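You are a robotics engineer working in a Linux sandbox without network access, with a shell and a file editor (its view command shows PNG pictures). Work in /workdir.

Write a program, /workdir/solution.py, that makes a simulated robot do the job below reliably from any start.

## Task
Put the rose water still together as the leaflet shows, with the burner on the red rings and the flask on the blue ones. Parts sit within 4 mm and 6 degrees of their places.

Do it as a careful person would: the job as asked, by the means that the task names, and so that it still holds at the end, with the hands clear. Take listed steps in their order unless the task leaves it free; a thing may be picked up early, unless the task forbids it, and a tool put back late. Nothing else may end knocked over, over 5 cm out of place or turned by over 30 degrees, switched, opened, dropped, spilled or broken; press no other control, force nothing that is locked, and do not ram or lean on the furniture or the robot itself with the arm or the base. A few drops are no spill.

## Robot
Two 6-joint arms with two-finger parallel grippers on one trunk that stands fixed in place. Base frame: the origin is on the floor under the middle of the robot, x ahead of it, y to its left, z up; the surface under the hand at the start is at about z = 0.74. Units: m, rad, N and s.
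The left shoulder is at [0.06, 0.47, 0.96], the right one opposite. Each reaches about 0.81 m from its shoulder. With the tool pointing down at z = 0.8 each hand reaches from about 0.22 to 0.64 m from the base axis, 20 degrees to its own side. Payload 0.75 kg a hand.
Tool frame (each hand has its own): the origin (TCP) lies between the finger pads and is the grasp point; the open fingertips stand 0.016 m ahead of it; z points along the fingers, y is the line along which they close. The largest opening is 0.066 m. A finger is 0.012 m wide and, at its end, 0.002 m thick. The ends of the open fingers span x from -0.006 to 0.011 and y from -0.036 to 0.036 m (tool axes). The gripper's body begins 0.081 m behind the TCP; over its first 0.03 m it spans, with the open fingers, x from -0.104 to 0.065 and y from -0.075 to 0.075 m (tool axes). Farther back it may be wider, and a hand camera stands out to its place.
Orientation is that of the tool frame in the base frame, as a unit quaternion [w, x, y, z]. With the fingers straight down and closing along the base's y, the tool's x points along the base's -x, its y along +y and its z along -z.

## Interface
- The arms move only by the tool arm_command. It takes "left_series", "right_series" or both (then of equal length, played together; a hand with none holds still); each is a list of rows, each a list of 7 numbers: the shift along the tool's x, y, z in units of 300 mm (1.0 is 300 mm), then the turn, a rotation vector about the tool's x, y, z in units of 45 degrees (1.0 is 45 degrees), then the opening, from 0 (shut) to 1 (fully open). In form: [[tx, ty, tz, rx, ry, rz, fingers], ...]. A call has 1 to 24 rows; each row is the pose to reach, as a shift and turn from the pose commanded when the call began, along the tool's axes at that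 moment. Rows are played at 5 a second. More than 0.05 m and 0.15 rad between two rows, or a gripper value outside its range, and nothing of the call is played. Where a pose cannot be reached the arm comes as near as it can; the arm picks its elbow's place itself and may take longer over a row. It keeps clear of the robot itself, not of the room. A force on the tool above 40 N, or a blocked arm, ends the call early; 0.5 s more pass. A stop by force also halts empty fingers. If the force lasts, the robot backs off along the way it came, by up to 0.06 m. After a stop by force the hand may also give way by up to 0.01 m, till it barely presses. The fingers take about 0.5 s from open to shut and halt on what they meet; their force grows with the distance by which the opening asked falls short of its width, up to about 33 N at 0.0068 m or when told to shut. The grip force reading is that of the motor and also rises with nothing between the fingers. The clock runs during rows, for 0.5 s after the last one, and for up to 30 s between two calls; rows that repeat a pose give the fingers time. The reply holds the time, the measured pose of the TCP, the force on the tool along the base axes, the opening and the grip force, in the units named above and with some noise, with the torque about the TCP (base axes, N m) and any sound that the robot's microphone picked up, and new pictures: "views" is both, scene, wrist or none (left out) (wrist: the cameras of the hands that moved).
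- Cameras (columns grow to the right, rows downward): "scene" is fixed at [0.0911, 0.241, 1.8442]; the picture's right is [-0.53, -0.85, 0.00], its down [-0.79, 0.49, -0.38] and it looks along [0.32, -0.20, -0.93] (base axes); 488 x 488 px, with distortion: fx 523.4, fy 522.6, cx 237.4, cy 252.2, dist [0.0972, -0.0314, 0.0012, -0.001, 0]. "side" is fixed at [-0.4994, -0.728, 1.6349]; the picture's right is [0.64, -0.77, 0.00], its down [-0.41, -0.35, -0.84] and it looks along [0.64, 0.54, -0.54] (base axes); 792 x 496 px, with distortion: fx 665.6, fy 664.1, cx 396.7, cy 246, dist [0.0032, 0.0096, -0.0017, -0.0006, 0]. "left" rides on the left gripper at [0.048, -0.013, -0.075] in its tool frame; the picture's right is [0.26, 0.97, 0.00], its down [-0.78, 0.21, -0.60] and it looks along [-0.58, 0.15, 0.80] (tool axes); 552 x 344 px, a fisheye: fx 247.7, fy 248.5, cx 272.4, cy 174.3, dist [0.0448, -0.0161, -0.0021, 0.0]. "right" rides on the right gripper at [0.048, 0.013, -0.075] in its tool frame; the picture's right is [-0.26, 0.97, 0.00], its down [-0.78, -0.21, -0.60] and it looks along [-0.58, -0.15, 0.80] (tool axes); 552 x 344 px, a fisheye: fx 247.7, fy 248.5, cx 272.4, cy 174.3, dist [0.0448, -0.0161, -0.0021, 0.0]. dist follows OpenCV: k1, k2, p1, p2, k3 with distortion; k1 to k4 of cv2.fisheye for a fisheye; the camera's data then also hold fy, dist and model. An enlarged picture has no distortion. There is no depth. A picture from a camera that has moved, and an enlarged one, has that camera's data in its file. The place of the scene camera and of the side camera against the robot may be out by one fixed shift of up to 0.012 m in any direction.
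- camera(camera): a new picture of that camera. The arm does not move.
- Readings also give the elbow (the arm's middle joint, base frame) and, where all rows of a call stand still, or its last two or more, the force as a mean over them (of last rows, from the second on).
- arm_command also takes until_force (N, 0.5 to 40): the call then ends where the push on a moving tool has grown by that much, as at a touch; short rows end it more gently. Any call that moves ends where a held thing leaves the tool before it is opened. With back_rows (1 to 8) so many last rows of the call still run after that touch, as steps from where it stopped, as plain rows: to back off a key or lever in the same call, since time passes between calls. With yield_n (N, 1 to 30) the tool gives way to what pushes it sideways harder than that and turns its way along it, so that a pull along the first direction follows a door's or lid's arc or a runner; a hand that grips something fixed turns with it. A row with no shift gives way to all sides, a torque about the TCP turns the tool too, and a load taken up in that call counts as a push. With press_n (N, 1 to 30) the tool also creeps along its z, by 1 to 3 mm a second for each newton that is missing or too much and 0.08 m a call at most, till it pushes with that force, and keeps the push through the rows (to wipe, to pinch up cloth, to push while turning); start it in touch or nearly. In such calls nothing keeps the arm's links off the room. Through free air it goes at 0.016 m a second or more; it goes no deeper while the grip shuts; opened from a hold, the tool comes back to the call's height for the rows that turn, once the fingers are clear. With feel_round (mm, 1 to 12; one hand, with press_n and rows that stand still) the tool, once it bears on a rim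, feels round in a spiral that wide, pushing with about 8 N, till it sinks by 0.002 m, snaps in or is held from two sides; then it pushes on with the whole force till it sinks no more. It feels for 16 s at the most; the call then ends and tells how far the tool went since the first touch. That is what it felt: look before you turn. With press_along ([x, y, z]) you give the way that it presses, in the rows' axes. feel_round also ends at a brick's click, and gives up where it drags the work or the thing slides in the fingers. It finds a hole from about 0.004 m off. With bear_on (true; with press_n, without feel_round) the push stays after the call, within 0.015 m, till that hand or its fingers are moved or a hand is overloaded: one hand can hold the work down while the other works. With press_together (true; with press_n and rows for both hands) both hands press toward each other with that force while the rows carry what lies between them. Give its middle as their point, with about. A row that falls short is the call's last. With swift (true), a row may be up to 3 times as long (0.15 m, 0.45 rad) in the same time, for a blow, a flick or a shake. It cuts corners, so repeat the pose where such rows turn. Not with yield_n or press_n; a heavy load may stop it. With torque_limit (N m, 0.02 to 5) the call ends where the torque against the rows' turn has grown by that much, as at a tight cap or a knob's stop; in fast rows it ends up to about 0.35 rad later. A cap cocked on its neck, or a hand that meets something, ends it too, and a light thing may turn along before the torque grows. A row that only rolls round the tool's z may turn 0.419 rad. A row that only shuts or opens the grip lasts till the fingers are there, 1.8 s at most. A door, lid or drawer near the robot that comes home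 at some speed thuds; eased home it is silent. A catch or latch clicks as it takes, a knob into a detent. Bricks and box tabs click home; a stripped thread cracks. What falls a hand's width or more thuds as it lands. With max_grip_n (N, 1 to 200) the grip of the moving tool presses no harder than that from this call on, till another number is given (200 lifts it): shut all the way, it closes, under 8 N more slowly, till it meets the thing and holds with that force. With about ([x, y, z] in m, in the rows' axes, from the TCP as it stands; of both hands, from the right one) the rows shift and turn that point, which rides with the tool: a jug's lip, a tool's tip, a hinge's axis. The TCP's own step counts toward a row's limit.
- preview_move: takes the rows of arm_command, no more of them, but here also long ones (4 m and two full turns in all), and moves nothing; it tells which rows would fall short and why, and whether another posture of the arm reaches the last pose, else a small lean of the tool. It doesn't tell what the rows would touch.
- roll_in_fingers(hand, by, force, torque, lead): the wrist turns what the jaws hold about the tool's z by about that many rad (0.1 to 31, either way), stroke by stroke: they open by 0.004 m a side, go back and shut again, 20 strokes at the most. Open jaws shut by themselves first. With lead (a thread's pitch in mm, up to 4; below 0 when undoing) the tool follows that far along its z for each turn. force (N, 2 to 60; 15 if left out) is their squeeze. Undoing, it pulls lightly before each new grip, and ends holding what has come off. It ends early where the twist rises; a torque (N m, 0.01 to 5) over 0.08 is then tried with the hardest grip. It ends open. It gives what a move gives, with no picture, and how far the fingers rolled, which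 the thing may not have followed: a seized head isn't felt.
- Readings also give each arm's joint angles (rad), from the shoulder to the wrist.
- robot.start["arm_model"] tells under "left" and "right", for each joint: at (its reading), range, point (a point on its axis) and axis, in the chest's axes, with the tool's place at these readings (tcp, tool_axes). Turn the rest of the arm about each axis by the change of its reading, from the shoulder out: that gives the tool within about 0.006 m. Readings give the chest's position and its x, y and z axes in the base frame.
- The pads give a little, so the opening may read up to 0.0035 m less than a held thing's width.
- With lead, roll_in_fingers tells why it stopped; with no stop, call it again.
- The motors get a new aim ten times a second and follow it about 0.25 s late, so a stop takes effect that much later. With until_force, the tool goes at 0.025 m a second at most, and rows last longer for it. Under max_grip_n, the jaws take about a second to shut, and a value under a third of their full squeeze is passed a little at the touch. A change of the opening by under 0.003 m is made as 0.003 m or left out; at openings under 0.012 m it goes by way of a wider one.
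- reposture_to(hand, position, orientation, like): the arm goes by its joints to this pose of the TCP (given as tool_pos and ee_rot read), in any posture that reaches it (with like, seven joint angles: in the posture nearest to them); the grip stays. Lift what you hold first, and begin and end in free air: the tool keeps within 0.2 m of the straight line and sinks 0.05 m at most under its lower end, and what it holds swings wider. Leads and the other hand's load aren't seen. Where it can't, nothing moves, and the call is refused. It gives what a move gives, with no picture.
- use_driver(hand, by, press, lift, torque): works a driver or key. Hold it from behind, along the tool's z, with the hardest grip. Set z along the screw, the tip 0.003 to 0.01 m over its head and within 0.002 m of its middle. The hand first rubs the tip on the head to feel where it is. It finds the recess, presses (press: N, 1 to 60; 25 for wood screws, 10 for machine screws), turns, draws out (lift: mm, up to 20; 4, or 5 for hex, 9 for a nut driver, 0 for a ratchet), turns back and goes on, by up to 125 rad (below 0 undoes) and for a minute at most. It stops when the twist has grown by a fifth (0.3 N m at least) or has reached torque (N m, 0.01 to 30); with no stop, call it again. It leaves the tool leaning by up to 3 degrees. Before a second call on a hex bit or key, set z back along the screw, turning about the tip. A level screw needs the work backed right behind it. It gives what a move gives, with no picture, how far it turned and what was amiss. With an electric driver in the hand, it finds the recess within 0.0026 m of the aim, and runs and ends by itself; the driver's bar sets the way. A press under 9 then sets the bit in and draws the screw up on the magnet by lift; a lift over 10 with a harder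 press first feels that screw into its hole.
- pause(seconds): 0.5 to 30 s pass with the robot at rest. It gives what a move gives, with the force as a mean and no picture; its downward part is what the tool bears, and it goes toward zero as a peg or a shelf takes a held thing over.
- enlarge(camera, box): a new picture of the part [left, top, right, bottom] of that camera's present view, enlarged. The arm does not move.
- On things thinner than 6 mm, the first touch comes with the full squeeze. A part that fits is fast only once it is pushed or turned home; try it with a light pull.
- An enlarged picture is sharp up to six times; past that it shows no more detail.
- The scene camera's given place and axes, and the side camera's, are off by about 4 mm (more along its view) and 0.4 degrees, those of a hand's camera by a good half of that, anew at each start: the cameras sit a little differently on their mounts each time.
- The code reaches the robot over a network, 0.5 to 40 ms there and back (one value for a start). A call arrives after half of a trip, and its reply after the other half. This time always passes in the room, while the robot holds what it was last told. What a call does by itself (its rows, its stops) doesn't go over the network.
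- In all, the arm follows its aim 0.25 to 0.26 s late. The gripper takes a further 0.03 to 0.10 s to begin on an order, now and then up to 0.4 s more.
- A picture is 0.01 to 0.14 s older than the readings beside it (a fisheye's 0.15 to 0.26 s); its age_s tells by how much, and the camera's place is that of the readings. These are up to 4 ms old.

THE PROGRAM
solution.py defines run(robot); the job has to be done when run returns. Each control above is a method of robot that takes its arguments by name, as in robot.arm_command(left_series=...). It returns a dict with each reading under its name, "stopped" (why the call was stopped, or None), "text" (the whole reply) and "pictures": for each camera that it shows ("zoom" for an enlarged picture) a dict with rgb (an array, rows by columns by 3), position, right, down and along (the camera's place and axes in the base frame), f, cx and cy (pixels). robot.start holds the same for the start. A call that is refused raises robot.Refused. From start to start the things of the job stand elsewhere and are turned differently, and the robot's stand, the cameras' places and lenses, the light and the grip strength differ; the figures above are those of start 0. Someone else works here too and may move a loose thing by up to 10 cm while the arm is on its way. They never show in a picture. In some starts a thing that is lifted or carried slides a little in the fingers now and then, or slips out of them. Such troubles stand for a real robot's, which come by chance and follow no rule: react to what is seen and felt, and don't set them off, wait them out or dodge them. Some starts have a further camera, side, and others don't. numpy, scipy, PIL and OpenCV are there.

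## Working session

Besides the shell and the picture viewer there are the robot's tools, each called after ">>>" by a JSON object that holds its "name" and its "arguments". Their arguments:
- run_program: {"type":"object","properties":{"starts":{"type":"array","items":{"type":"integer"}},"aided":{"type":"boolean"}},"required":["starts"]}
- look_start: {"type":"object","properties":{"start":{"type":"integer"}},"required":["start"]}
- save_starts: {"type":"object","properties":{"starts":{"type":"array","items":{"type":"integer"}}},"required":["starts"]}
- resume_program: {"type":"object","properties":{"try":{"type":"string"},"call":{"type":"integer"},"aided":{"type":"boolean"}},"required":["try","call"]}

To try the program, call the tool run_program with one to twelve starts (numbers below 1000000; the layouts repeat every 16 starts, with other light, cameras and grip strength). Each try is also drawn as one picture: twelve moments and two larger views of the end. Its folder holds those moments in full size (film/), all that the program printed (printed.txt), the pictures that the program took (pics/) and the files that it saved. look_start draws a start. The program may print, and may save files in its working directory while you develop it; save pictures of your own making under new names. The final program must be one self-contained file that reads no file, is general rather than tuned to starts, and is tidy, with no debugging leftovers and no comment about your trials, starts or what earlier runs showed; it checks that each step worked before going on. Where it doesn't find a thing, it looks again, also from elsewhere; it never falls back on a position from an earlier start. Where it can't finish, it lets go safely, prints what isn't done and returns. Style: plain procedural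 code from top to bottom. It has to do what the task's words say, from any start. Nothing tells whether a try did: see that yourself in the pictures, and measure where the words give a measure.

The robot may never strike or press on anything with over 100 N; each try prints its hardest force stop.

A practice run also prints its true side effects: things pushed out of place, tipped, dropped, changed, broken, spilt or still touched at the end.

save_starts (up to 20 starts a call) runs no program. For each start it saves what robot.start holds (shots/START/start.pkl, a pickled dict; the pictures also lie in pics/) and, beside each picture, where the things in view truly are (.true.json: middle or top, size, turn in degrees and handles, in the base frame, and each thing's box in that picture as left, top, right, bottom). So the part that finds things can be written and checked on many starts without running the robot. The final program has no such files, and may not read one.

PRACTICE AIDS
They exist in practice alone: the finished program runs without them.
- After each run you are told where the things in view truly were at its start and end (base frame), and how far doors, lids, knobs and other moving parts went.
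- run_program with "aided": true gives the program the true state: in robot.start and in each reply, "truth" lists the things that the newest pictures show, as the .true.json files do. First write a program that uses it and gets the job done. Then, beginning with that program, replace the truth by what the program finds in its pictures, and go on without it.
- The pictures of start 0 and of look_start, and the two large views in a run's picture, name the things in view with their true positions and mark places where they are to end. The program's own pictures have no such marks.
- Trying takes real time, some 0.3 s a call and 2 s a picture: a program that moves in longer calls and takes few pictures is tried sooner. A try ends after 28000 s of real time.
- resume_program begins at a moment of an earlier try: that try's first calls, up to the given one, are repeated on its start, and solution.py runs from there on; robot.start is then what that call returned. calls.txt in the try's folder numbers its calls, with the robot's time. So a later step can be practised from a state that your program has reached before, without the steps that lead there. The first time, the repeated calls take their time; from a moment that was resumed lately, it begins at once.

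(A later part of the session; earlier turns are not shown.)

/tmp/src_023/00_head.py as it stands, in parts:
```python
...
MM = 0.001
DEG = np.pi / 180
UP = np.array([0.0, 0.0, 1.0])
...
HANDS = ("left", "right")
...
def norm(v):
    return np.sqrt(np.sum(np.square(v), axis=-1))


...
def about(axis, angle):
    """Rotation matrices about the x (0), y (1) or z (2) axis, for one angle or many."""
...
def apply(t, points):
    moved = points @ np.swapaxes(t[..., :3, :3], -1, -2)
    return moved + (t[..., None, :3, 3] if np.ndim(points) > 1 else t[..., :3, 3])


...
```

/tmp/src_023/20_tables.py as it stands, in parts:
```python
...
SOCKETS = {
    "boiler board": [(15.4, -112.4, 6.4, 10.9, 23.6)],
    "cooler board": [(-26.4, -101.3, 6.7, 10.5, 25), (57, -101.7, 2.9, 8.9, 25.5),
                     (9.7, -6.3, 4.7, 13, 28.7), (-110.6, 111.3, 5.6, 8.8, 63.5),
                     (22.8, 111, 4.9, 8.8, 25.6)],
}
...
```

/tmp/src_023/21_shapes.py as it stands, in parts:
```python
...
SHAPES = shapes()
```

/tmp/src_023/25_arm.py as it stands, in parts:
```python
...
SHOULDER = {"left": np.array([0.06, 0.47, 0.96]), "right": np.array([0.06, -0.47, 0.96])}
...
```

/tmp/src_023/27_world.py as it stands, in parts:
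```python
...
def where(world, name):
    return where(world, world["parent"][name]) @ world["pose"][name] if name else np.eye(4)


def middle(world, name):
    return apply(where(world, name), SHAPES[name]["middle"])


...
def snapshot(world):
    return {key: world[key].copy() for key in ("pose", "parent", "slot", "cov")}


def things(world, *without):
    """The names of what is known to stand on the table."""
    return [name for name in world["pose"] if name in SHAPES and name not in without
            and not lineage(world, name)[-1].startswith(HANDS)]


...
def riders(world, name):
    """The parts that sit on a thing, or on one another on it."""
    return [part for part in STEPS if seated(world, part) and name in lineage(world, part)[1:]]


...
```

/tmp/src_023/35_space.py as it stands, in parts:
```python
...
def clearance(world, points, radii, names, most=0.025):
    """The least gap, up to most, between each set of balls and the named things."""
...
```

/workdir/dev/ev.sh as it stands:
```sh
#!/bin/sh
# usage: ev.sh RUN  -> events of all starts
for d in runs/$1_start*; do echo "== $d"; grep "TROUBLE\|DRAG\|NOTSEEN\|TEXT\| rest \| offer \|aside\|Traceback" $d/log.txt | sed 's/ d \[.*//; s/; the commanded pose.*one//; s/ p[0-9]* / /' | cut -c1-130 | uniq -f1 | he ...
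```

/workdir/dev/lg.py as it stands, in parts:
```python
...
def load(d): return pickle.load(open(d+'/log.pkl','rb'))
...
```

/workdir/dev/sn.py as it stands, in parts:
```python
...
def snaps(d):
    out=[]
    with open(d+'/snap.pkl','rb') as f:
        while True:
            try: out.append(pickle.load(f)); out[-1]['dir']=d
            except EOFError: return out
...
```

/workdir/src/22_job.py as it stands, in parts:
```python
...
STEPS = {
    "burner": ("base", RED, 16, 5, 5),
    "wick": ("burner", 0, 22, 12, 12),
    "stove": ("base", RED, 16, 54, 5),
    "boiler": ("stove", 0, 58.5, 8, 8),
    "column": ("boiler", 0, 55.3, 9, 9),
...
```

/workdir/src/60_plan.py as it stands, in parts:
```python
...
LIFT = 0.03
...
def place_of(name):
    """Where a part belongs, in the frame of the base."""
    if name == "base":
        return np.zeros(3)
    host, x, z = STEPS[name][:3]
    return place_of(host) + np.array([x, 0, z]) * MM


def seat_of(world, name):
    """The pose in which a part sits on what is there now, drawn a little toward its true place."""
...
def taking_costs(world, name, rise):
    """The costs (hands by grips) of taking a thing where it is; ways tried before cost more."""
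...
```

>>> {"name": "run_program", "arguments": {"starts": [0,7,9,12,14,10,3,6], "aided": true}}

```text
start 0: the program ran to its end; ended at 694 s after 552 calls; force stops 0; side effects: none; picture: runs/025_start0/film.png
truly, at the start (base frame, m): still base middle [0.508, 0.036, 0.751], turned -95.0 degrees; spirit burner middle [0.321, 0.233, 0.767], turned -4.0 degrees; wick holder middle [0.47, 0.335, 0.765], turned -95.0 degrees; stove ring middle [0.313, 0.414, 0.783], turned -113.0 degrees; copper boiler middle [0.513, 0.41, 0.782], turned -90.0 degrees; brass column middle [0.413, 0.333, 0.776], turned -90.0 degrees; petal basket middle [0.428, 0.243, 0.777], turned -90.0 degrees; onion dome middle [0.571, 0.293, 0.779], turned -173.0 degrees; blue flask middle [0.443, -0.179, 0.775], turned 60.0 degrees; small funnel middle [0.362, -0.099, 0.757], turned -170.0 degrees; tripod middle [0.575, -0.382, 0.792], turned 119.0 degrees; cooling bucket middle [0.307, -0.023, 0.775], turned -171.0 degrees; cooling coil middle [0.402, -0.351, 0.801], turned -171.0 degrees; swan neck pipe middle [0.55, -0.219, 0.797], turned -90.0 degrees; thermometer middle [0.289, -0.384, 0.763], turned 165.0 degrees; cooler board middle [0.438, -0.262, 0.771], turned -90.0 degrees
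truly, at the end (base frame, m): still base middle [0.477, 0.025, 0.751], turned -87.0 degrees; spirit burner middle [0.474, 0.089, 0.773], turned -110.0 degrees; wick holder middle [0.473, 0.088, 0.793], turned -148.0 degrees; stove ring middle [0.473, 0.089, 0.789], turned -25.0 degrees; copper boiler middle [0.472, 0.089, 0.847], turned -128.0 degrees; brass column middle [0.472, 0.089, 0.896], turned -105.0 degrees; petal basket middle [0.472, 0.088, 0.909], turned -32.0 degrees; onion dome middle [0.472, 0.089, 0.943], turned 161.0 degrees; blue flask middle [0.482, -0.045, 0.781], turned 69.0 degrees; small funnel middle [0.482, -0.045, 0.811], turned 110.0 degrees; tripod middle [0.481, -0.045, 0.801], turned 153.0 degrees; cooling bucket middle [0.481, -0.046, 0.875], turned -177.0 degrees; cooling coil middle [0.481, -0.045, 0.884], turned 133.0 degrees; swan neck pipe middle [0.477, 0.023, 0.967], turned -87.0 degrees; thermometer middle [0.473, 0.09, 1.01], turned -52.0 degrees
Looking again, as stopped in row 8 (left hand): the held thing left the tool; the commanded pose is now the measured one.
The still is put together.
calls 552 real 1205 cpu 134

start 7: the program ran to its end; ended at 769 s after 592 calls; force stops 0; side effects: none; picture: runs/025_start7/film.png
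truly, at the start (base frame, m): still base middle [0.487, 0.091, 0.751], turned -69.0 degrees; spirit burner middle [0.471, 0.47, 0.767], turned -104.0 degrees; wick holder middle [0.305, 0.433, 0.765], turned 121.0 degrees; stove ring middle [0.352, 0.536, 0.781], turned 124.0 degrees; copper boiler middle [0.581, 0.468, 0.782], turned 79.0 degrees; brass column middle [0.397, 0.388, 0.776], turned -30.0 degrees; petal basket middle [0.428, 0.293, 0.777], turned -90.0 degrees; onion dome middle [0.508, 0.332, 0.779], turned 35.0 degrees; blue flask middle [0.366, -0.116, 0.775], turned -36.0 degrees; small funnel middle [0.288, 0.014, 0.757], turned -150.0 degrees; tripod middle [0.541, -0.33, 0.795], turned 91.0 degrees; cooling bucket middle [0.443, -0.12, 0.785], turned -90.0 degrees; cooling coil middle [0.367, -0.345, 0.801], turned -19.0 degrees; swan neck pipe middle [0.55, -0.169, 0.797], turned -90.0 degrees; thermometer middle [0.502, -0.208, 0.764], turned -39.0 degrees; boiler board middle [0.438, 0.388, 0.752], turned -90.0 degrees
truly, at the end (base frame, m): still base middle [0.425, 0.081, 0.751], turned -48.0 degrees; spirit burner middle [0.383, 0.128, 0.773], turned -151.0 degrees; wick holder middle [0.384, 0.129, 0.793], turned 77.0 degrees; stove ring middle [0.383, 0.129, 0.789], turned 130.0 degrees; copper boiler middle [0.384, 0.129, 0.847], turned 27.0 degrees; brass column middle [0.383, 0.129, 0.896], turned -48.0 degrees; petal basket middle [0.383, 0.129, 0.909], turned -108.0 degrees; onion dome middle [0.383, 0.129, 0.943], turned 19.0 degrees; blue flask middle [0.471, 0.029, 0.781], turned 28.0 degrees; small funnel middle [0.472, 0.029, 0.811], turned -88.0 degrees; tripod middle [0.472, 0.029, 0.801], turned -168.0 degrees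; cooling bucket middle [0.471, 0.03, 0.875], turned -100.0 degrees; cooling coil middle [0.471, 0.03, 0.884], turned 101.0 degrees; swan neck pipe middle [0.427, 0.08, 0.967], turned -48.0 degrees; thermometer middle [0.382, 0.129, 1.01], turned 45.0 degrees
Looking again, as the coil is not seen where it should be.
The still is put together.
calls 592 real 1319 cpu 161

start 9: the program ran to its end; ended at 626 s after 482 calls; force stops 0; side effects: none; picture: runs/025_start9/film.png
truly, at the start (base frame, m): still base middle [0.39, 0.077, 0.751], turned -162.0 degrees; spirit burner middle [0.28, 0.312, 0.763], turned -62.0 degrees; wick holder middle [0.433, 0.401, 0.765], turned 43.0 degrees; stove ring middle [0.349, 0.45, 0.783], turned -171.0 degrees; copper boiler middle [0.563, 0.4, 0.782], turned 134.0 degrees; brass column middle [0.417, 0.334, 0.776], turned -91.0 degrees; petal basket middle [0.431, 0.244, 0.777], turned -91.0 degrees; onion dome middle [0.548, 0.239, 0.779], turned -127.0 degrees; blue flask middle [0.292, -0.074, 0.76], turned 176.0 degrees; small funnel middle [0.317, -0.179, 0.767], turned 107.0 degrees; tripod middle [0.413, -0.384, 0.795], turned -169.0 degrees; cooling bucket middle [0.427, -0.17, 0.785], turned -93.0 degrees; cooling coil middle [0.293, -0.463, 0.771], turned -3.0 degrees; swan neck pipe middle [0.532, -0.224, 0.797], turned -93.0 degrees; thermometer middle [0.474, -0.297, 0.764], turned -100.0 degrees; cooler board middle [0.418, -0.262, 0.771], turned -93.0 degrees
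truly, at the end (base frame, m): still base middle [0.39, 0.077, 0.751], turned -162.0 degrees; spirit burner middle [0.451, 0.098, 0.773], turned 65.0 degrees; wick holder middle [0.452, 0.098, 0.793], turned 126.0 degrees; stove ring middle [0.451, 0.098, 0.789], turned -91.0 degrees; copper boiler middle [0.451, 0.098, 0.847], turned 94.0 degrees; brass column middle [0.452, 0.097, 0.896], turned -112.0 degrees; petal basket middle [0.452, 0.097, 0.909], turned -107.0 degrees; onion dome middle [0.452, 0.097, 0.943], turned -137.0 degrees; blue flask middle [0.324, 0.055, 0.781], turned 64.0 degrees; small funnel middle [0.324, 0.054, 0.811], turned -140.0 degrees; tripod middle [0.324, 0.055, 0.801], turned -41.0 degrees; cooling bucket middle [0.325, 0.054, 0.875], turned -41.0 degrees; cooling coil middle [0.325, 0.055, 0.884], turned 145.0 degrees; swan neck pipe middle [0.389, 0.076, 0.967], turned -162.0 degrees; thermometer middle [0.453, 0.097, 1.01], turned -151.0 degrees; cooler board middle [0.418, -0.262, 0.771], turned -93.0 degrees
The still is put together.
calls 482 real 1150 cpu 126

start 12: the program ran to its end; ended at 664 s after 505 calls; force stops 0; side effects: none; picture: runs/025_start12/film.png
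truly, at the start (base frame, m): still base middle [0.513, 0.042, 0.751], turned -98.0 degrees; spirit burner middle [0.352, 0.259, 0.767], turned 66.0 degrees; wick holder middle [0.331, 0.319, 0.755], turned -165.0 degrees; stove ring middle [0.435, 0.455, 0.783], turned 49.0 degrees; copper boiler middle [0.621, 0.493, 0.779], turned -86.0 degrees; brass column middle [0.463, 0.333, 0.776], turned -90.0 degrees; petal basket middle [0.452, 0.233, 0.777], turned 67.0 degrees; onion dome middle [0.545, 0.308, 0.779], turned -49.0 degrees; blue flask middle [0.383, -0.103, 0.769], turned -4.0 degrees; small funnel middle [0.364, -0.197, 0.767], turned -35.0 degrees; tripod middle [0.553, -0.354, 0.795], turned -90.0 degrees; cooling bucket middle [0.517, -0.171, 0.785], turned -157.0 degrees; cooling coil middle [0.44, -0.311, 0.801], turned -78.0 degrees; swan neck pipe middle [0.6, -0.219, 0.797], turned -90.0 degrees; thermometer middle [0.648, -0.329, 0.754], turned -23.0 degrees; cooler board middle [0.488, -0.262, 0.771], turned -90.0 degrees
truly, at the end (base frame, m): still base middle [0.478, 0.028, 0.751], turned -88.0 degrees; spirit burner middle [0.477, 0.092, 0.773], turned 174.0 degrees; wick holder middle [0.477, 0.093, 0.793], turned -73.0 degrees; stove ring middle [0.476, 0.092, 0.789], turned 77.0 degrees; copper boiler middle [0.476, 0.092, 0.847], turned -152.0 degrees; brass column middle [0.477, 0.093, 0.896], turned -112.0 degrees; onion dome middle [0.476, 0.092, 0.943], turned -75.0 degrees; blue flask middle [0.479, -0.042, 0.781], turned -38.0 degrees; small funnel middle [0.479, -0.042, 0.811], turned -123.0 degrees; tripod middle [0.479, -0.043, 0.801], turned -89.0 degrees; cooling bucket middle [0.478, -0.043, 0.875], turned -149.0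 degrees; cooling coil middle [0.479, -0.043, 0.884], turned -142.0 degrees; swan neck pipe middle [0.477, 0.025, 0.967], turned -89.0 degrees; thermometer middle [0.476, 0.091, 1.01], turned -18.0 degrees
The still is put together.
calls 505 real 1174 cpu 132

start 14: the program ran to its end; ended at 768 s after 535 calls; force stops 0; side effects: none; picture: runs/025_start14/film.png
truly, at the start (base frame, m): still base middle [0.455, 0.098, 0.751], turned 176.0 degrees; spirit burner middle [0.325, 0.262, 0.767], turned 30.0 degrees; wick holder middle [0.464, 0.298, 0.765], turned -21.0 degrees; stove ring middle [0.294, 0.421, 0.783], turned 45.0 degrees; copper boiler middle [0.604, 0.44, 0.778], turned 120.0 degrees; brass column middle [0.406, 0.46, 0.776], turned -130.0 degrees; petal basket middle [0.468, 0.364, 0.777], turned 97.0 degrees; onion dome middle [0.464, 0.232, 0.779], turned -123.0 degrees; blue flask middle [0.436, -0.169, 0.775], turned -122.0 degrees; small funnel middle [0.33, -0.214, 0.767], turned -24.0 degrees; tripod middle [0.53, -0.368, 0.795], turned -160.0 degrees; cooling bucket middle [0.335, -0.051, 0.775], turned -168.0 degrees; cooling coil middle [0.454, -0.257, 0.801], turned 167.0 degrees; swan neck pipe middle [0.543, -0.22, 0.797], turned -87.0 degrees; thermometer middle [0.282, -0.334, 0.754], turned -62.0 degrees; boiler board middle [0.438, 0.338, 0.752], turned -90.0 degrees
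truly, at the end (base frame, m): still base middle [0.446, 0.078, 0.751], turned 170.0 degrees; spirit burner middle [0.51, 0.067, 0.773], turned -83.0 degrees; wick holder middle [0.51, 0.067, 0.793], turned -134.0 degrees; stove ring middle [0.509, 0.068, 0.789], turned 147.0 degrees; copper boiler middle [0.509, 0.067, 0.847], turned 82.0 degrees; brass column middle [0.509, 0.067, 0.896], turned 94.0 degrees; petal basket middle [0.509, 0.067, 0.909], turned -12.0 degrees; onion dome middle [0.509, 0.067, 0.943], turned -72.0 degrees; blue flask middle [0.378, 0.09, 0.781], turned -36.0 degrees; small funnel middle [0.378, 0.089, 0.811], turned 119.0 degrees; tripod middle [0.377, 0.09, 0.801], turned -71.0 degrees; cooling bucket middle [0.377, 0.089, 0.875], turned -163.0 degrees; cooling coil middle [0.377, 0.09, 0.884], turned -94.0 degrees; swan neck pipe middle [0.444, 0.078, 0.967], turned 170.0 degrees; thermometer middle [0.509, 0.067, 1.01], turned 85.0 degrees
The still is put together.
calls 535 real 1284 cpu 156

start 10: the program ran to its end; ended at 807 s after 598 calls; force stops 0; side effects: none; picture: runs/025_start10/film.png
truly, at the start (base frame, m): still base middle [0.536, 0.052, 0.751], turned 28.0 degrees; spirit burner middle [0.424, 0.261, 0.767], turned -92.0 degrees; wick holder middle [0.494, 0.44, 0.765], turned 88.0 degrees; stove ring middle [0.398, 0.42, 0.783], turned 33.0 degrees; copper boiler middle [0.634, 0.398, 0.782], turned 155.0 degrees; brass column middle [0.508, 0.345, 0.776], turned -92.0 degrees; petal basket middle [0.519, 0.254, 0.777], turned -92.0 degrees; onion dome middle [0.624, 0.249, 0.779], turned -53.0 degrees; blue flask middle [0.415, -0.146, 0.775], turned 155.0 degrees; small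 funnel middle [0.438, -0.237, 0.769], turned -90.0 degrees; tripod middle [0.662, -0.371, 0.795], turned 100.0 degrees; cooling bucket middle [0.543, -0.17, 0.785], turned -90.0 degrees; cooling coil middle [0.512, -0.325, 0.801], turned 6.0 degrees; swan neck pipe middle [0.65, -0.219, 0.797], turned -90.0 degrees; thermometer middle [0.387, -0.334, 0.754], turned -121.0 degrees; cooler board middle [0.538, -0.262, 0.771], turned -90.0 degrees
truly, at the end (base frame, m): still base middle [0.487, -0.013, 0.751], turned 5.0 degrees; spirit burner middle [0.423, -0.02, 0.773], turned 139.0 degrees; wick holder middle [0.423, -0.021, 0.793], turned -74.0 degrees; stove ring middle [0.423, -0.019, 0.789], turned 101.0 degrees; copper boiler middle [0.423, -0.02, 0.847], turned 98.0 degrees; brass column middle [0.422, -0.02, 0.896], turned -118.0 degrees; petal basket middle [0.423, -0.02, 0.909], turned -168.0 degrees; onion dome middle [0.423, -0.019, 0.943], turned -91.0 degrees; blue flask middle [0.556, -0.007, 0.781], turned 116.0 degrees; small funnel middle [0.557, -0.007, 0.811], turned 41.0 degrees; tripod middle [0.556, -0.008, 0.801], turned 125.0 degrees; cooling bucket middle [0.557, -0.007, 0.875], turned -37.0 degrees; cooling coil middle [0.557, -0.007, 0.884], turned -38.0 degrees; swan neck pipe middle [0.49, -0.013, 0.967], turned 5.0 degrees; thermometer middle [0.424, -0.019, 1.01], turned -62.0 degrees
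Looking again, as the bucket is not seen where it should be.
The still is put together.
calls 598 real 1380 cpu 159

start 3: the program ran to its end; ended at 784 s after 619 calls; force stops 0; side effects: none; picture: runs/025_start3/film.png
truly, at the start (base frame, m): still base middle [0.539, 0.042, 0.751], turned -91.0 degrees; spirit burner middle [0.384, 0.254, 0.767], turned -91.0 degrees; wick holder middle [0.33, 0.247, 0.755], turned -7.0 degrees; stove ring middle [0.402, 0.466, 0.783], turned -151.0 degrees; copper boiler middle [0.559, 0.476, 0.782], turned 140.0 degrees; brass column middle [0.574, 0.361, 0.776], turned 6.0 degrees; petal basket middle [0.462, 0.321, 0.777], turned -174.0 degrees; onion dome middle [0.579, 0.277, 0.779], turned -91.0 degrees; blue flask middle [0.361, -0.155, 0.775], turned -11.0 degrees; small funnel middle [0.335, -0.237, 0.757], turned 133.0 degrees; tripod middle [0.476, -0.278, 0.795], turned -10.0 degrees; cooling bucket middle [0.366, -0.058, 0.775], turned -148.0 degrees; cooling coil middle [0.384, -0.476, 0.771], turned 1.0 degrees; swan neck pipe middle [0.6, -0.219, 0.797], turned -90.0 degrees; thermometer middle [0.706, -0.314, 0.755], turned 33.0 degrees; boiler board middle [0.491, 0.344, 0.752], turned -91.0 degrees
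truly, at the end (base frame, m): still base middle [0.467, 0.039, 0.751], turned -81.0 degrees; spirit burner middle [0.457, 0.103, 0.773], turned -67.0 degrees; wick holder middle [0.457, 0.103, 0.793], turned 107.0 degrees; stove ring middle [0.457, 0.103, 0.789], turned 158.0 degrees; copper boiler middle [0.457, 0.102, 0.847], turned 43.0 degrees; brass column middle [0.457, 0.103, 0.896], turned -28.0 degrees; petal basket middle [0.458, 0.103, 0.909], turned 159.0 degrees; onion dome middle [0.457, 0.104, 0.943], turned -107.0 degrees; blue flask middle [0.478, -0.03, 0.781], turned -86.0 degrees; small funnel middle [0.478, -0.029, 0.811], turned -179.0 degrees; tripod middle [0.478, -0.029, 0.801], turned 38.0 degrees; cooling bucket middle [0.478, -0.029, 0.875], turned -159.0 degrees; cooling coil middle [0.478, -0.029, 0.884], turned 120.0 degrees; swan neck pipe middle [0.468, 0.038, 0.967], turned -81.0 degrees; thermometer middle [0.457, 0.105, 1.01], turned 145.0 degrees
Looking again, as stopped in row 5 (left hand): the held thing left the tool; the commanded pose is now the measured one.
Looking again, as stopped in row 7 (right hand): the held thing left the tool; the commanded pose is now the measured one.
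The still is put together.
calls 619 real 1361 cpu 151

start 6: the program ran to its end; ended at 627 s after 485 calls; force stops 0; side effects: none; picture: runs/025_start6/film.png
truly, at the start (base frame, m): still base middle [0.398, 0.043, 0.751], turned 173.0 degrees; spirit burner middle [0.326, 0.252, 0.767], turned -90.0 degrees; wick holder middle [0.338, 0.353, 0.765], turned 92.0 degrees; stove ring middle [0.384, 0.465, 0.783], turned 93.0 degrees; copper boiler middle [0.588, 0.39, 0.78], turned 31.0 degrees; brass column middle [0.399, 0.359, 0.776], turned 13.0 degrees; petal basket middle [0.443, 0.28, 0.777], turned 164.0 degrees; onion dome middle [0.525, 0.262, 0.779], turned -77.0 degrees; blue flask middle [0.357, -0.161, 0.775], turned -127.0 degrees; small funnel middle [0.337, -0.084, 0.757], turned -41.0 degrees; tripod middle [0.498, -0.378, 0.795], turned 127.0 degrees; cooling bucket middle [0.443, -0.17, 0.785], turned -90.0 degrees; cooling coil middle [0.37, -0.343, 0.801], turned 108.0 degrees; swan neck pipe middle [0.55, -0.219, 0.797], turned -90.0 degrees; thermometer middle [0.284, -0.311, 0.754], turned 175.0 degrees; cooler board middle [0.438, -0.262, 0.771], turned -90.0 degrees
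truly, at the end (base frame, m): still base middle [0.398, 0.043, 0.751], turned 173.0 degrees; spirit burner middle [0.461, 0.035, 0.773], turned 144.0 degrees; wick holder middle [0.46, 0.035, 0.793], turned 10.0 degrees; stove ring middle [0.461, 0.035, 0.789], turned -61.0 degrees; copper boiler middle [0.461, 0.036, 0.847], turned -6.0 degrees; brass column middle [0.461, 0.036, 0.896], turned -121.0 degrees; petal basket middle [0.461, 0.035, 0.909], turned 68.0 degrees; onion dome middle [0.461, 0.036, 0.943], turned -142.0 degrees; blue flask middle [0.327, 0.051, 0.781], turned -106.0 degrees; small funnel middle [0.327, 0.052, 0.811], turned -58.0 degrees; tripod middle [0.328, 0.05, 0.801], turned 173.0 degrees; cooling bucket middle [0.327, 0.05, 0.875], turned -68.0 degrees; cooling coil middle [0.328, 0.05, 0.884], turned 43.0 degrees; swan neck pipe middle [0.394, 0.043, 0.967], turned 174.0 degrees; thermometer middle [0.461, 0.035, 1.01], turned 89.0 degrees
The still is put together.
calls 485 real 1146 cpu 138
```

```bash
cd /workdir; cp -r src /tmp/src_025; dev/ev.sh 025 12; cat /tmp/mc.txt
```

```text
== runs/025_start0
22 DRAG left 0.055 [-43.6 -11.7   0.    0.   -0.  142.6]
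71 TEXT ['stopped in row 8 (left hand): the held thing left the tool']
71 TROUBLE in play stopped in row 8 (left hand): the held thing left the tool
== runs/025_start10
20 DRAG left 0.048 [-38.7 -38.7   0.    0.   -0.  -50.8]
61 DRAG left 0.048 [   0.2  -44.1    0.    -0.     0.  -144.1]
429   NOTSEEN bucket r0.16/183
429 TROUBLE in lose the bucket is not seen where it should be
== runs/025_start12
19 DRAG left 0.055 [-48.4 -13.    0.   -0.   -0.  157.2]
== runs/025_start14
18 DRAG left 0.055 [-14.8 -25.8   0.   -0.    0.  -92. ]
== runs/025_start3
23 DRAG left 0.055 [-85.8  -0.3   0.    0.    0.  278.7]
169 TEXT ['stopped in row 5 (left hand): the held thing left the tool']
169 TROUBLE in play stopped in row 5 (left hand): the held thing left the tool
332 TEXT ['stopped in row 7 (right hand): the held thing left the tool']
332 TROUBLE in play stopped in row 7 (right hand): the held thing left the tool
== runs/025_start6
== runs/025_start7
21 DRAG left 0.055 [-43.3 -11.6   0.   -0.   -0.  146.4]
59 DRAG left 0.055 [-43.9 -11.8   0.    0.    0.  140.6]
452   NOTSEEN coil r0.14/405
453   NOTSEEN coil r0.13/405
453 TROUBLE in lose the coil is not seen where it should be
== runs/025_start9
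```

View /workdir/runs/025_start3/film.png

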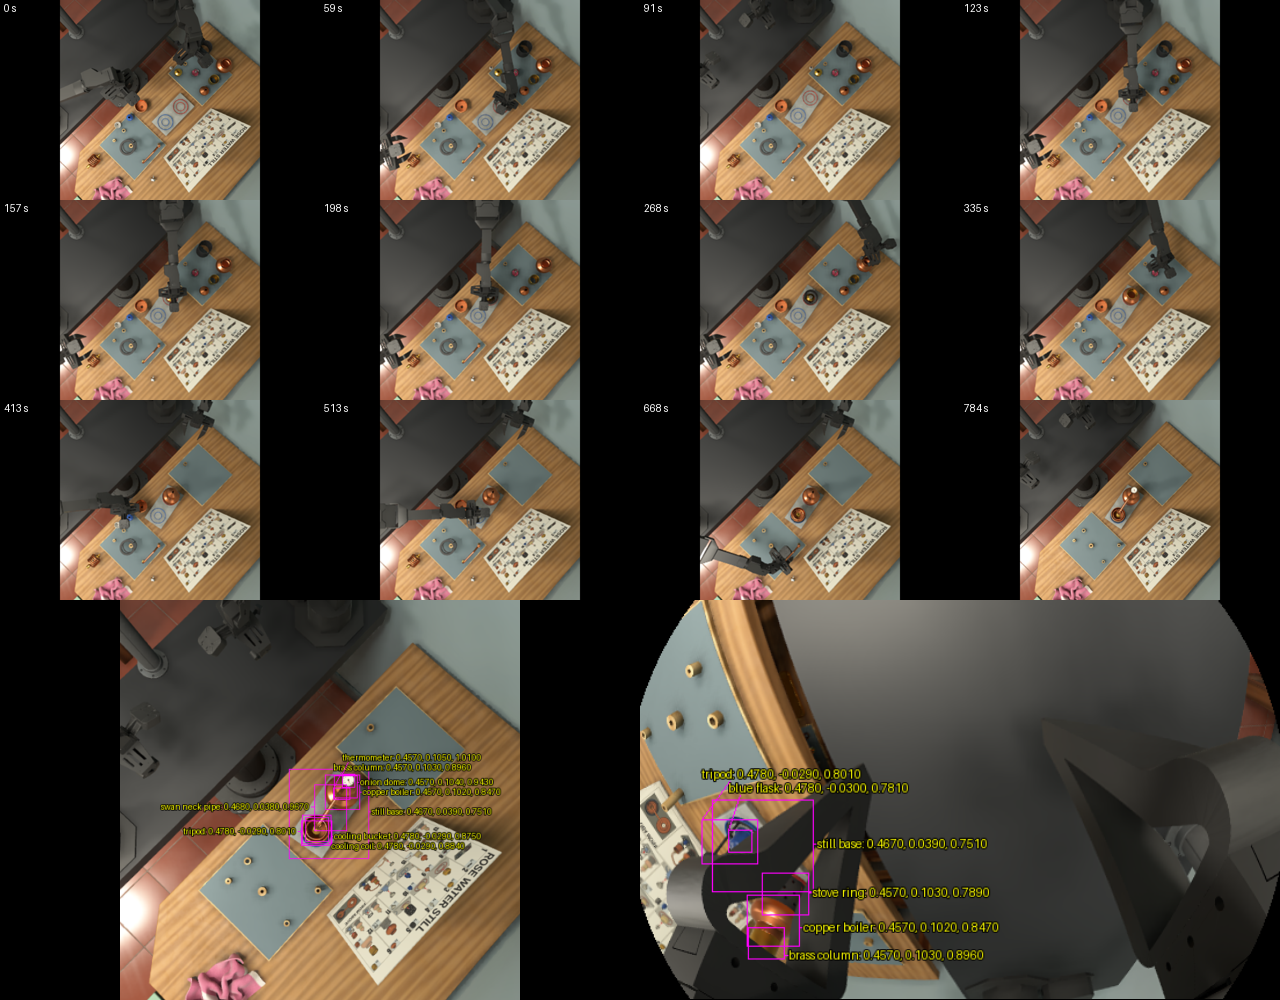

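```bash
cd /workdir && ls runs/025_start3; cat > dev/fin.py <<'E'
from sn import *
print(' '*12,' '.join('%4s'%k[:4] for k in STEPS))
for r in sys.argv[1:]:
  for d in sorted(glob.glob('runs/%s_*'%r)):
    T=snaps(d)[-1]['truth']; b=T['base']; R=about(2,b['yaw']*DEG); o=b['centre']+R@[.003,0,0]
    e={k:(T[k]['centre']-o-R@place_of(k))@R*1e3 for k in STEPS}
    print('%12s'%d[5:],' '.join('%4.1f'%min(99,norm(e[k][:2])) for k in STEPS),'| tilt',' '.join('%d'%T[k]['tilt'] for k in STEPS),e['thermometer'][:2].round(1))
E
python dev/fin.py 022 023 025; cat /tmp/mc.txt; ps aux | grep mc.py | head -3 | cut -c1-100
```

```text
calls.txt
film
film.png
follow.pkl
log.txt
pics
printed.txt
snap.pkl
solution.py
             burn wick stov boil colu bask dome flas funn trip buck coil pipe ther
 022_start11  0.4  0.7  0.4  0.4  1.7  0.4  1.7  1.3  1.0  1.3  1.3  1.6  1.3  1.1 | tilt 0 0 0 0 0 0 0 0 0 0 0 0 0 0 [-1.1 -0.4]
 022_start15  0.8  0.8  1.4  1.9  2.7  1.9  1.9  0.7  0.7  0.5  1.4  1.4  1.6  1.4 | tilt 0 0 0 0 0 0 0 0 0 0 0 0 0 0 [-0.5 -1.3]
  022_start6  0.5  0.5  1.3  1.3  5.9 16.5 98.9  0.7  0.7  1.6  1.6  0.7  4.0 99.0 | tilt 0 0 0 0 47 47 121 0 0 0 0 0 0 0 [134.  365.3]
  022_start8  0.0  1.0  1.4  1.0  1.0  1.4  2.2  1.4  1.0  0.0  0.0  1.4  2.0  1.4 | tilt 0 0 0 0 0 0 0 0 0 0 0 0 0 0 [-1.  1.]
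  023_start1  0.0  0.0  0.0  0.0  1.0  1.0  1.0  1.0  1.0  1.4  1.4  1.0 99.0 99.0 | tilt 0 0 0 0 0 0 0 0 0 0 0 0 91 0 [512. -49.]
 023_start10  1.6  1.6  1.2  2.0  3.1  3.0  3.1  1.1  0.6  0.6 99.0 99.0 99.0 99.0 | tilt 0 0 0 0 0 0 0 0 0 0 0 0 0 21 [-215.2 -247.6]
 023_start13  1.0  1.0  0.4  0.7  1.7  0.7  1.7  0.7  0.7  1.9  0.7  0.7  1.5  1.9 | tilt 0 0 0 0 0 0 0 0 0 0 0 0 0 0 [0.8 1.7]
  023_start2  0.6  1.3  0.6  1.3  1.9  1.3  1.3  0.7  0.7  0.7  1.6  2.6  2.4  1.3 | tilt 0 0 0 0 0 0 0 0 0 0 0 0 0 0 [-0.6 -1.1]
  023_start3  1.8  1.8  1.8  1.8  0.8  1.2  1.3  1.6  1.8  0.6  0.4  1.1  1.5 99.0 | tilt 0 0 0 0 0 0 0 0 0 0 0 0 0 90 [414.1 195.9]
  023_start4  0.5  1.2  1.0  1.7  1.7  1.7  1.0  0.9  1.4  0.9  1.9  0.9  0.7  0.5 | tilt 0 0 0 0 0 0 0 0 0 0 0 0 0 0 [0.2 0.4]
  023_start5  1.0  1.0  1.6  1.0  1.6  1.6  1.7  0.3  0.3  0.3  0.9  0.3  0.7  0.6 | tilt 0 0 0 0 0 0 0 0 0 0 0 0 0 0 [-0.2 -0.6]
  025_start0  0.4  1.1  0.7  1.7  1.7  1.9  1.7  1.3  1.3  0.3  1.1  0.3  1.0  1.3 | tilt 0 0 0 0 0 0 0 0 0 0 0 0 0 0 [-1.1 -0.6]
 025_start10  1.4  2.4  0.5  1.4  1.9  1.4  0.5  0.7  0.3  1.3  0.3  0.3  0.3  0.9 | tilt 0 0 0 0 0 0 0 0 0 0 0 0 0 0 [ 0.7 -0.5]
 025_start12  1.2  1.6  0.2  0.2  1.6  1.6  0.2  1.4  1.4  1.8  2.7  1.8  1.1  1.0 | tilt 0 0 0 0 0 0 0 0 0 0 0 0 0 0 [1.  0.2]
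 025_start14  1.0  1.0  1.1  0.1  0.1  0.1  0.1  0.9  1.5  0.2  1.2  0.2  1.1  0.1 | tilt 0 0 0 0 0 0 0 0 0 0 0 0 0 0 [ 0.  -0.1]
  025_start3  0.8  0.8  0.8  0.2  0.8  1.3  1.8  0.1  1.1  1.1  1.1  1.1  2.0  2.8 | tilt 0 0 0 0 0 0 0 0 0 0 0 0 0 0 [-2.8  0.4]
  025_start6  0.6  1.5  0.6  1.0  1.0  0.6  1.0  1.6  1.6  1.6  2.2  1.6  1.1  0.6 | tilt 0 0 0 0 0 0 0 0 0 0 0 0 0 0 [0.5 0.3]
  025_start7  1.0  1.9  0.9  1.9  0.9  0.9  0.9  0.8  0.2  0.2  1.3  1.3  1.2  0.5 | tilt 0 0 0 0 0 0 0 0 0 0 0 0 0 0 [-0.4  0.2]
  025_start9  1.2  1.7  1.2  1.2  1.2  1.2  1.2  0.7  1.5  0.7  2.1  1.6  1.9  2.1 | tilt 0 0 0 0 0 0 0 0 0 0 0 0 0 0 [-2.1  0.4]
```

```bash
cd /workdir && cat > dev/t32.py <<'E'
from sn import *
D=collections.defaultdict(list)
for d in sorted(glob.glob('runs/02[35]_*')):
    S=snaps(d); T=S[-1]['truth']; b=T['base']; R=about(2,b['yaw']*DEG); o=b['centre']+R@[.003,0,0]
    for k in STEPS:
        e=((T[k]['centre']-o-R@place_of(k))*1e3)[:2]
        if norm(e)>6: continue
        s=[s for s in S if s['kind']=='confirm' and s['name']==k and s['world']['parent'][k] is None and len(s['views'])==2 and not len(s['guesses'])]
        if not s: continue
        w=s[-1]['world']; est=((where(w,k)[:3,3]-apply(where(w,'base'),place_of(k)))*1e3)[:2]
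        D[k].append([*e,*est,*((where(w,k)-seat_of(w,k))[:2,3]*1e3)])
for k,v in D.items():
    v=np.array(v); r=lambda x:'%.1f/%.1f'%(np.sqrt(np.mean(norm(x)**2)),norm(x).max())
    print('%-12s'%k,len(v),'true',r(v[:,:2]),'est',r(v[:,2:4]),'est-true',r(v[:,2:4]-v[:,:2]),'to seat',r(v[:,4:]))
E
python dev/t32.py
```

```text
burner       15 true 1.0/1.8 est 0.5/0.9 est-true 1.1/1.9 to seat 0.5/0.9
wick         15 true 1.4/2.4 est 0.8/1.3 est-true 1.3/2.9 to seat 0.6/0.9
stove        15 true 1.0/1.8 est 0.9/2.0 est-true 1.2/2.4 to seat 0.9/2.0
boiler       15 true 1.3/2.0 est 0.8/1.2 est-true 1.5/2.7 to seat 0.8/1.3
column       15 true 1.5/3.1 est 0.9/1.9 est-true 1.7/3.7 to seat 0.6/1.3
basket       15 true 1.5/3.0 est 1.1/2.0 est-true 1.6/3.1 to seat 0.9/1.7
dome         15 true 1.4/3.1 est 1.2/3.0 est-true 1.3/2.8 to seat 0.7/1.1
flask        15 true 1.0/1.6 est 0.9/1.5 est-true 1.1/2.4 to seat 0.9/1.5
funnel       15 true 1.2/1.8 est 1.4/2.1 est-true 1.2/2.5 to seat 1.0/1.6
tripod       15 true 1.1/1.9 est 0.7/1.4 est-true 1.1/1.9 to seat 0.7/1.4
bucket       14 true 1.5/2.7 est 0.8/1.5 est-true 1.3/2.1 to seat 0.6/1.2
coil         14 true 1.2/2.6 est 2.0/4.2 est-true 2.1/5.0 to seat 1.9/4.4
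pipe         13 true 1.4/2.4 est 1.4/2.7 est-true 1.2/1.9 to seat 0.9/2.0
thermometer  12 true 1.4/2.8 est 1.5/3.2 est-true 1.5/2.5 to seat 0.8/1.7
```

```bash
cd /workdir && for i in $(seq 56); do [ -s /tmp/mc.txt ] && break; sleep 10; done; cat /tmp/mc.txt
```

```text
burner 0 + + + + + + + + + + + + t0
burner 90 + + + r+ + + + + + r+ r+ + t7
burner 137 r+ r+ r+ r+ r+ r+ r+ r+ r+ r+ r+ r+ t10
burner 180 r+ r+ r+ r+ r+ r+ r+ r+ r+ r+ r+ r+ t12
wick 0 + + + + + + + + + + + + t0
wick 70 + + + + + + + T r+ + + + t5
wick 90 r+ r+ r+ T T r+ r+ T r+ T T + t9
wick 109 r+ + r+ r+ r+ r+ r+ r+ r+ r+ r+ r+ t16
wick 180 r+ r+ rr+ rr+ rr+ r+ r+ rr+ r+ r+ rr+ r+ t27
stove 0 + + + + + + + + + + + + t1
stove 90 r+ r+ r+ T + + + + + + + r+ t4
stove 180 r+ r+ r+ r+ r+ r+ r+ o+ r+ r+ r+ r+ t9
boiler 0 + + + + + + + + + + + + t1
boiler 123 + + T r+ r+ + + + + + + + t4
boiler 180 T T T T T T T T T T T T t0
column 0 + + + + + + + + + + + + t1
column 90 + + + + + + + + + + + + t1
column 180 r+ r+ r+ r+ r+ r+ r+ r+ r+ r+ r+ r+ t10
basket 0 + + + + + + + + + + + + t1
basket 90 + + + + + + + + + + + + t1
basket 125 + + + + r+ + + r+ + + r+ + t11
basket 180 r+ r+ r+ r+ r+ r+ r+ r+ r+ r+ r+ r+ t12
dome 0 + + + + + + + + + + + + t1
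dome 65 + + + + + + + + + + + + t0
dome 77 + + + + + + + + + + + + t1
dome 121 + + + + + + + + + + + + t13
dome 180 r+ r+ r+ r+ r+ r+ r+ r+ r+ r+ r+ r+ t15
flask 0 + + + + + + + + + + + + t2
flask 90 + r+ r+ + r+ + + + + + r+ + t8
flask 119 r+ o+ r+ r+ r+ r+ r+ o+ r+ r+ r+ r+ t16
flask 180 rr+ rr+ r+ r+ r+ rr+ r+ r+ rr+ r+ r+ r+ t16
funnel 0 + + + + + + + + + + + + t2
funnel 61 + + + + + + + + + + + + t2
funnel 180 o+ o+ o+ o+ o+ O o+ o+ o+ o+ o+ o+ t19
tripod 0 + + + + + + + + + + + + t0
tripod 90 + + r+ + + r+ r+ + rr+ r+ r+ + t4
tripod 180 r+ r+ r+ r+ rr+ r+ r+ rr+ rr+ r+ r+ o+ t7
bucket 0 + + + + + + + + + + + + t1
bucket 89 T + + + + T + + T T + + t1
bucket 180 T T T T T T T T T T T T t0
coil 0 + + + + + + + + + + + + t0
coil 49 + + + + + + + + + + + + t0
coil 90 + + + + + + + r+ + + + + t2
coil 180 r+ r+ r+ r+ r+ r+ r+ r+ r+ r+ r+ r+ t11
pipe -91 T T + T o+ O + o+ o+ + + o+ t12
pipe 91 o+ o+ o+ r+ + O o+ + + o+ o+ + t19
thermometer 0 + + + + + + + + + + + + t3
thermometer 51 T + + + + + + + + + + + t1
thermometer 90 T + + T + + T + + + + + t4
thermometer 180 T r+ r+ r+ r+ r+ T r+ r+ r+ r+ r+ t13
```

```bash
cd /workdir && cat > dev/t33.py <<'E'
from t23 import *
R=pickle.load(open(sys.argv[1],'rb'))
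for name,tilt,L,r,_,w in R:
    if r[-1]=='+' or (tilt==180 and name in('boiler','bucket')): continue
    t=where(w,name); m=middle(w,name); near={k:clearance(w,apply(t,SHAPES[name]['skin'])+8*MM*UP*(k in SOCKETS or k=='base'),0,[k],.1) for k in things(w,name)}
    culprit=[]
    if r=='T':
      for k in [k for k in near if near[k]<.1]+['all']:
        v={**w,**snapshot(w)}
        for j in (things(w,name) if k=='all' else [k,*riders(w,k)]): del v['pose'][j]
        if np.isfinite(taking_costs(v,name,LIFT).min()): culprit.append(k)
    print(name,tilt,'L%d'%L,r,m,'up',t[:2,2],'reach %.2f %.2f'%tuple(norm((m-SHOULDER[h])[:2]) for h in HANDS),culprit)
E
python dev/t33.py /tmp/mc.pkl
```

```text
bucket 89 L3 T [ 0.36 -0.04  0.78] up [0.23 0.97] reach 0.60 0.52 ['base', 'all']
pipe -91 L3 T [ 0.61 -0.06  0.75] up [-0.63 -0.78] reach 0.76 0.69 []
thermometer 51 L3 T [ 0.6  -0.03  0.75] up [0.58 0.51] reach 0.74 0.70 ['base', 'all']
thermometer 90 L3 T [ 0.58 -0.04  0.75] up [-0.71 -0.7 ] reach 0.73 0.68 ['base', 'all']
thermometer 180 L3 T [ 0.59 -0.09  0.75] up [-0. -0.] reach 0.77 0.66 ['cooler board', 'all']
pipe -91 L4 T [ 0.58 -0.09  0.75] up [0.35 0.94] reach 0.76 0.64 []
boiler 123 L5 T [0.65 0.44 0.78] up [ 0.66 -0.51] reach 0.59 1.08 []
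wick 90 L7 T [0.26 0.43 0.75] up [-0.91  0.42] reach 0.20 0.92 []
stove 90 L7 T [0.34 0.56 0.78] up [-0.87 -0.5 ] reach 0.30 1.07 []
pipe -91 L7 T [ 0.53 -0.22  0.76] up [-1.   -0.01] reach 0.84 0.53 ['cooler board', 'thermometer', 'all']
thermometer 90 L7 T [ 0.53 -0.06  0.75] up [-0.99 -0.12] reach 0.70 0.62 ['cooler board', 'base', 'all']
wick 90 L9 T [0.41 0.22 0.76] up [ 0.57 -0.82] reach 0.43 0.78 ['basket', 'all']
funnel 180 L10 O [ 0.46 -0.18  0.77] up [ 0. -0.] reach 0.76 0.50 []
bucket 89 L10 T [ 0.49 -0.17  0.79] up [0.82 0.58] reach 0.78 0.52 []
pipe -91 L10 O [ 0.61 -0.2   0.76] up [-0.5  -0.87] reach 0.87 0.62 []
pipe 91 L10 O [ 0.62 -0.25  0.76] up [-0.99  0.12] reach 0.92 0.60 []
thermometer 90 L12 T [ 0.67 -0.37  0.75] up [-0.46  0.89] reach 1.04 0.61 ['cooler board', 'all']
thermometer 180 L12 T [0.52 0.03 0.77] up [ 0. -0.] reach 0.64 0.68 ['base', 'stove', 'all']
wick 70 L13 T [0.64 0.26 0.76] up [-0.19  0.92] reach 0.62 0.93 ['dome', 'all']
wick 90 L13 T [0.58 0.05 0.75] up [-0.39 -0.92] reach 0.67 0.73 []
bucket 89 L14 T [ 0.35 -0.02  0.78] up [-0.96  0.29] reach 0.57 0.53 []
wick 90 L0 T [0.47 0.34 0.76] up [-0.94 -0.34] reach 0.43 0.91 ['boiler board', 'boiler', 'column', 'all']
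bucket 89 L0 T [ 0.3  -0.06  0.78] up [-0.72  0.69] reach 0.58 0.48 []
wick 90 L1 T [0.31 0.36 0.76] up [ 0.05 -1.  ] reach 0.27 0.87 ['boiler board', 'stove', 'column', 'all']
```

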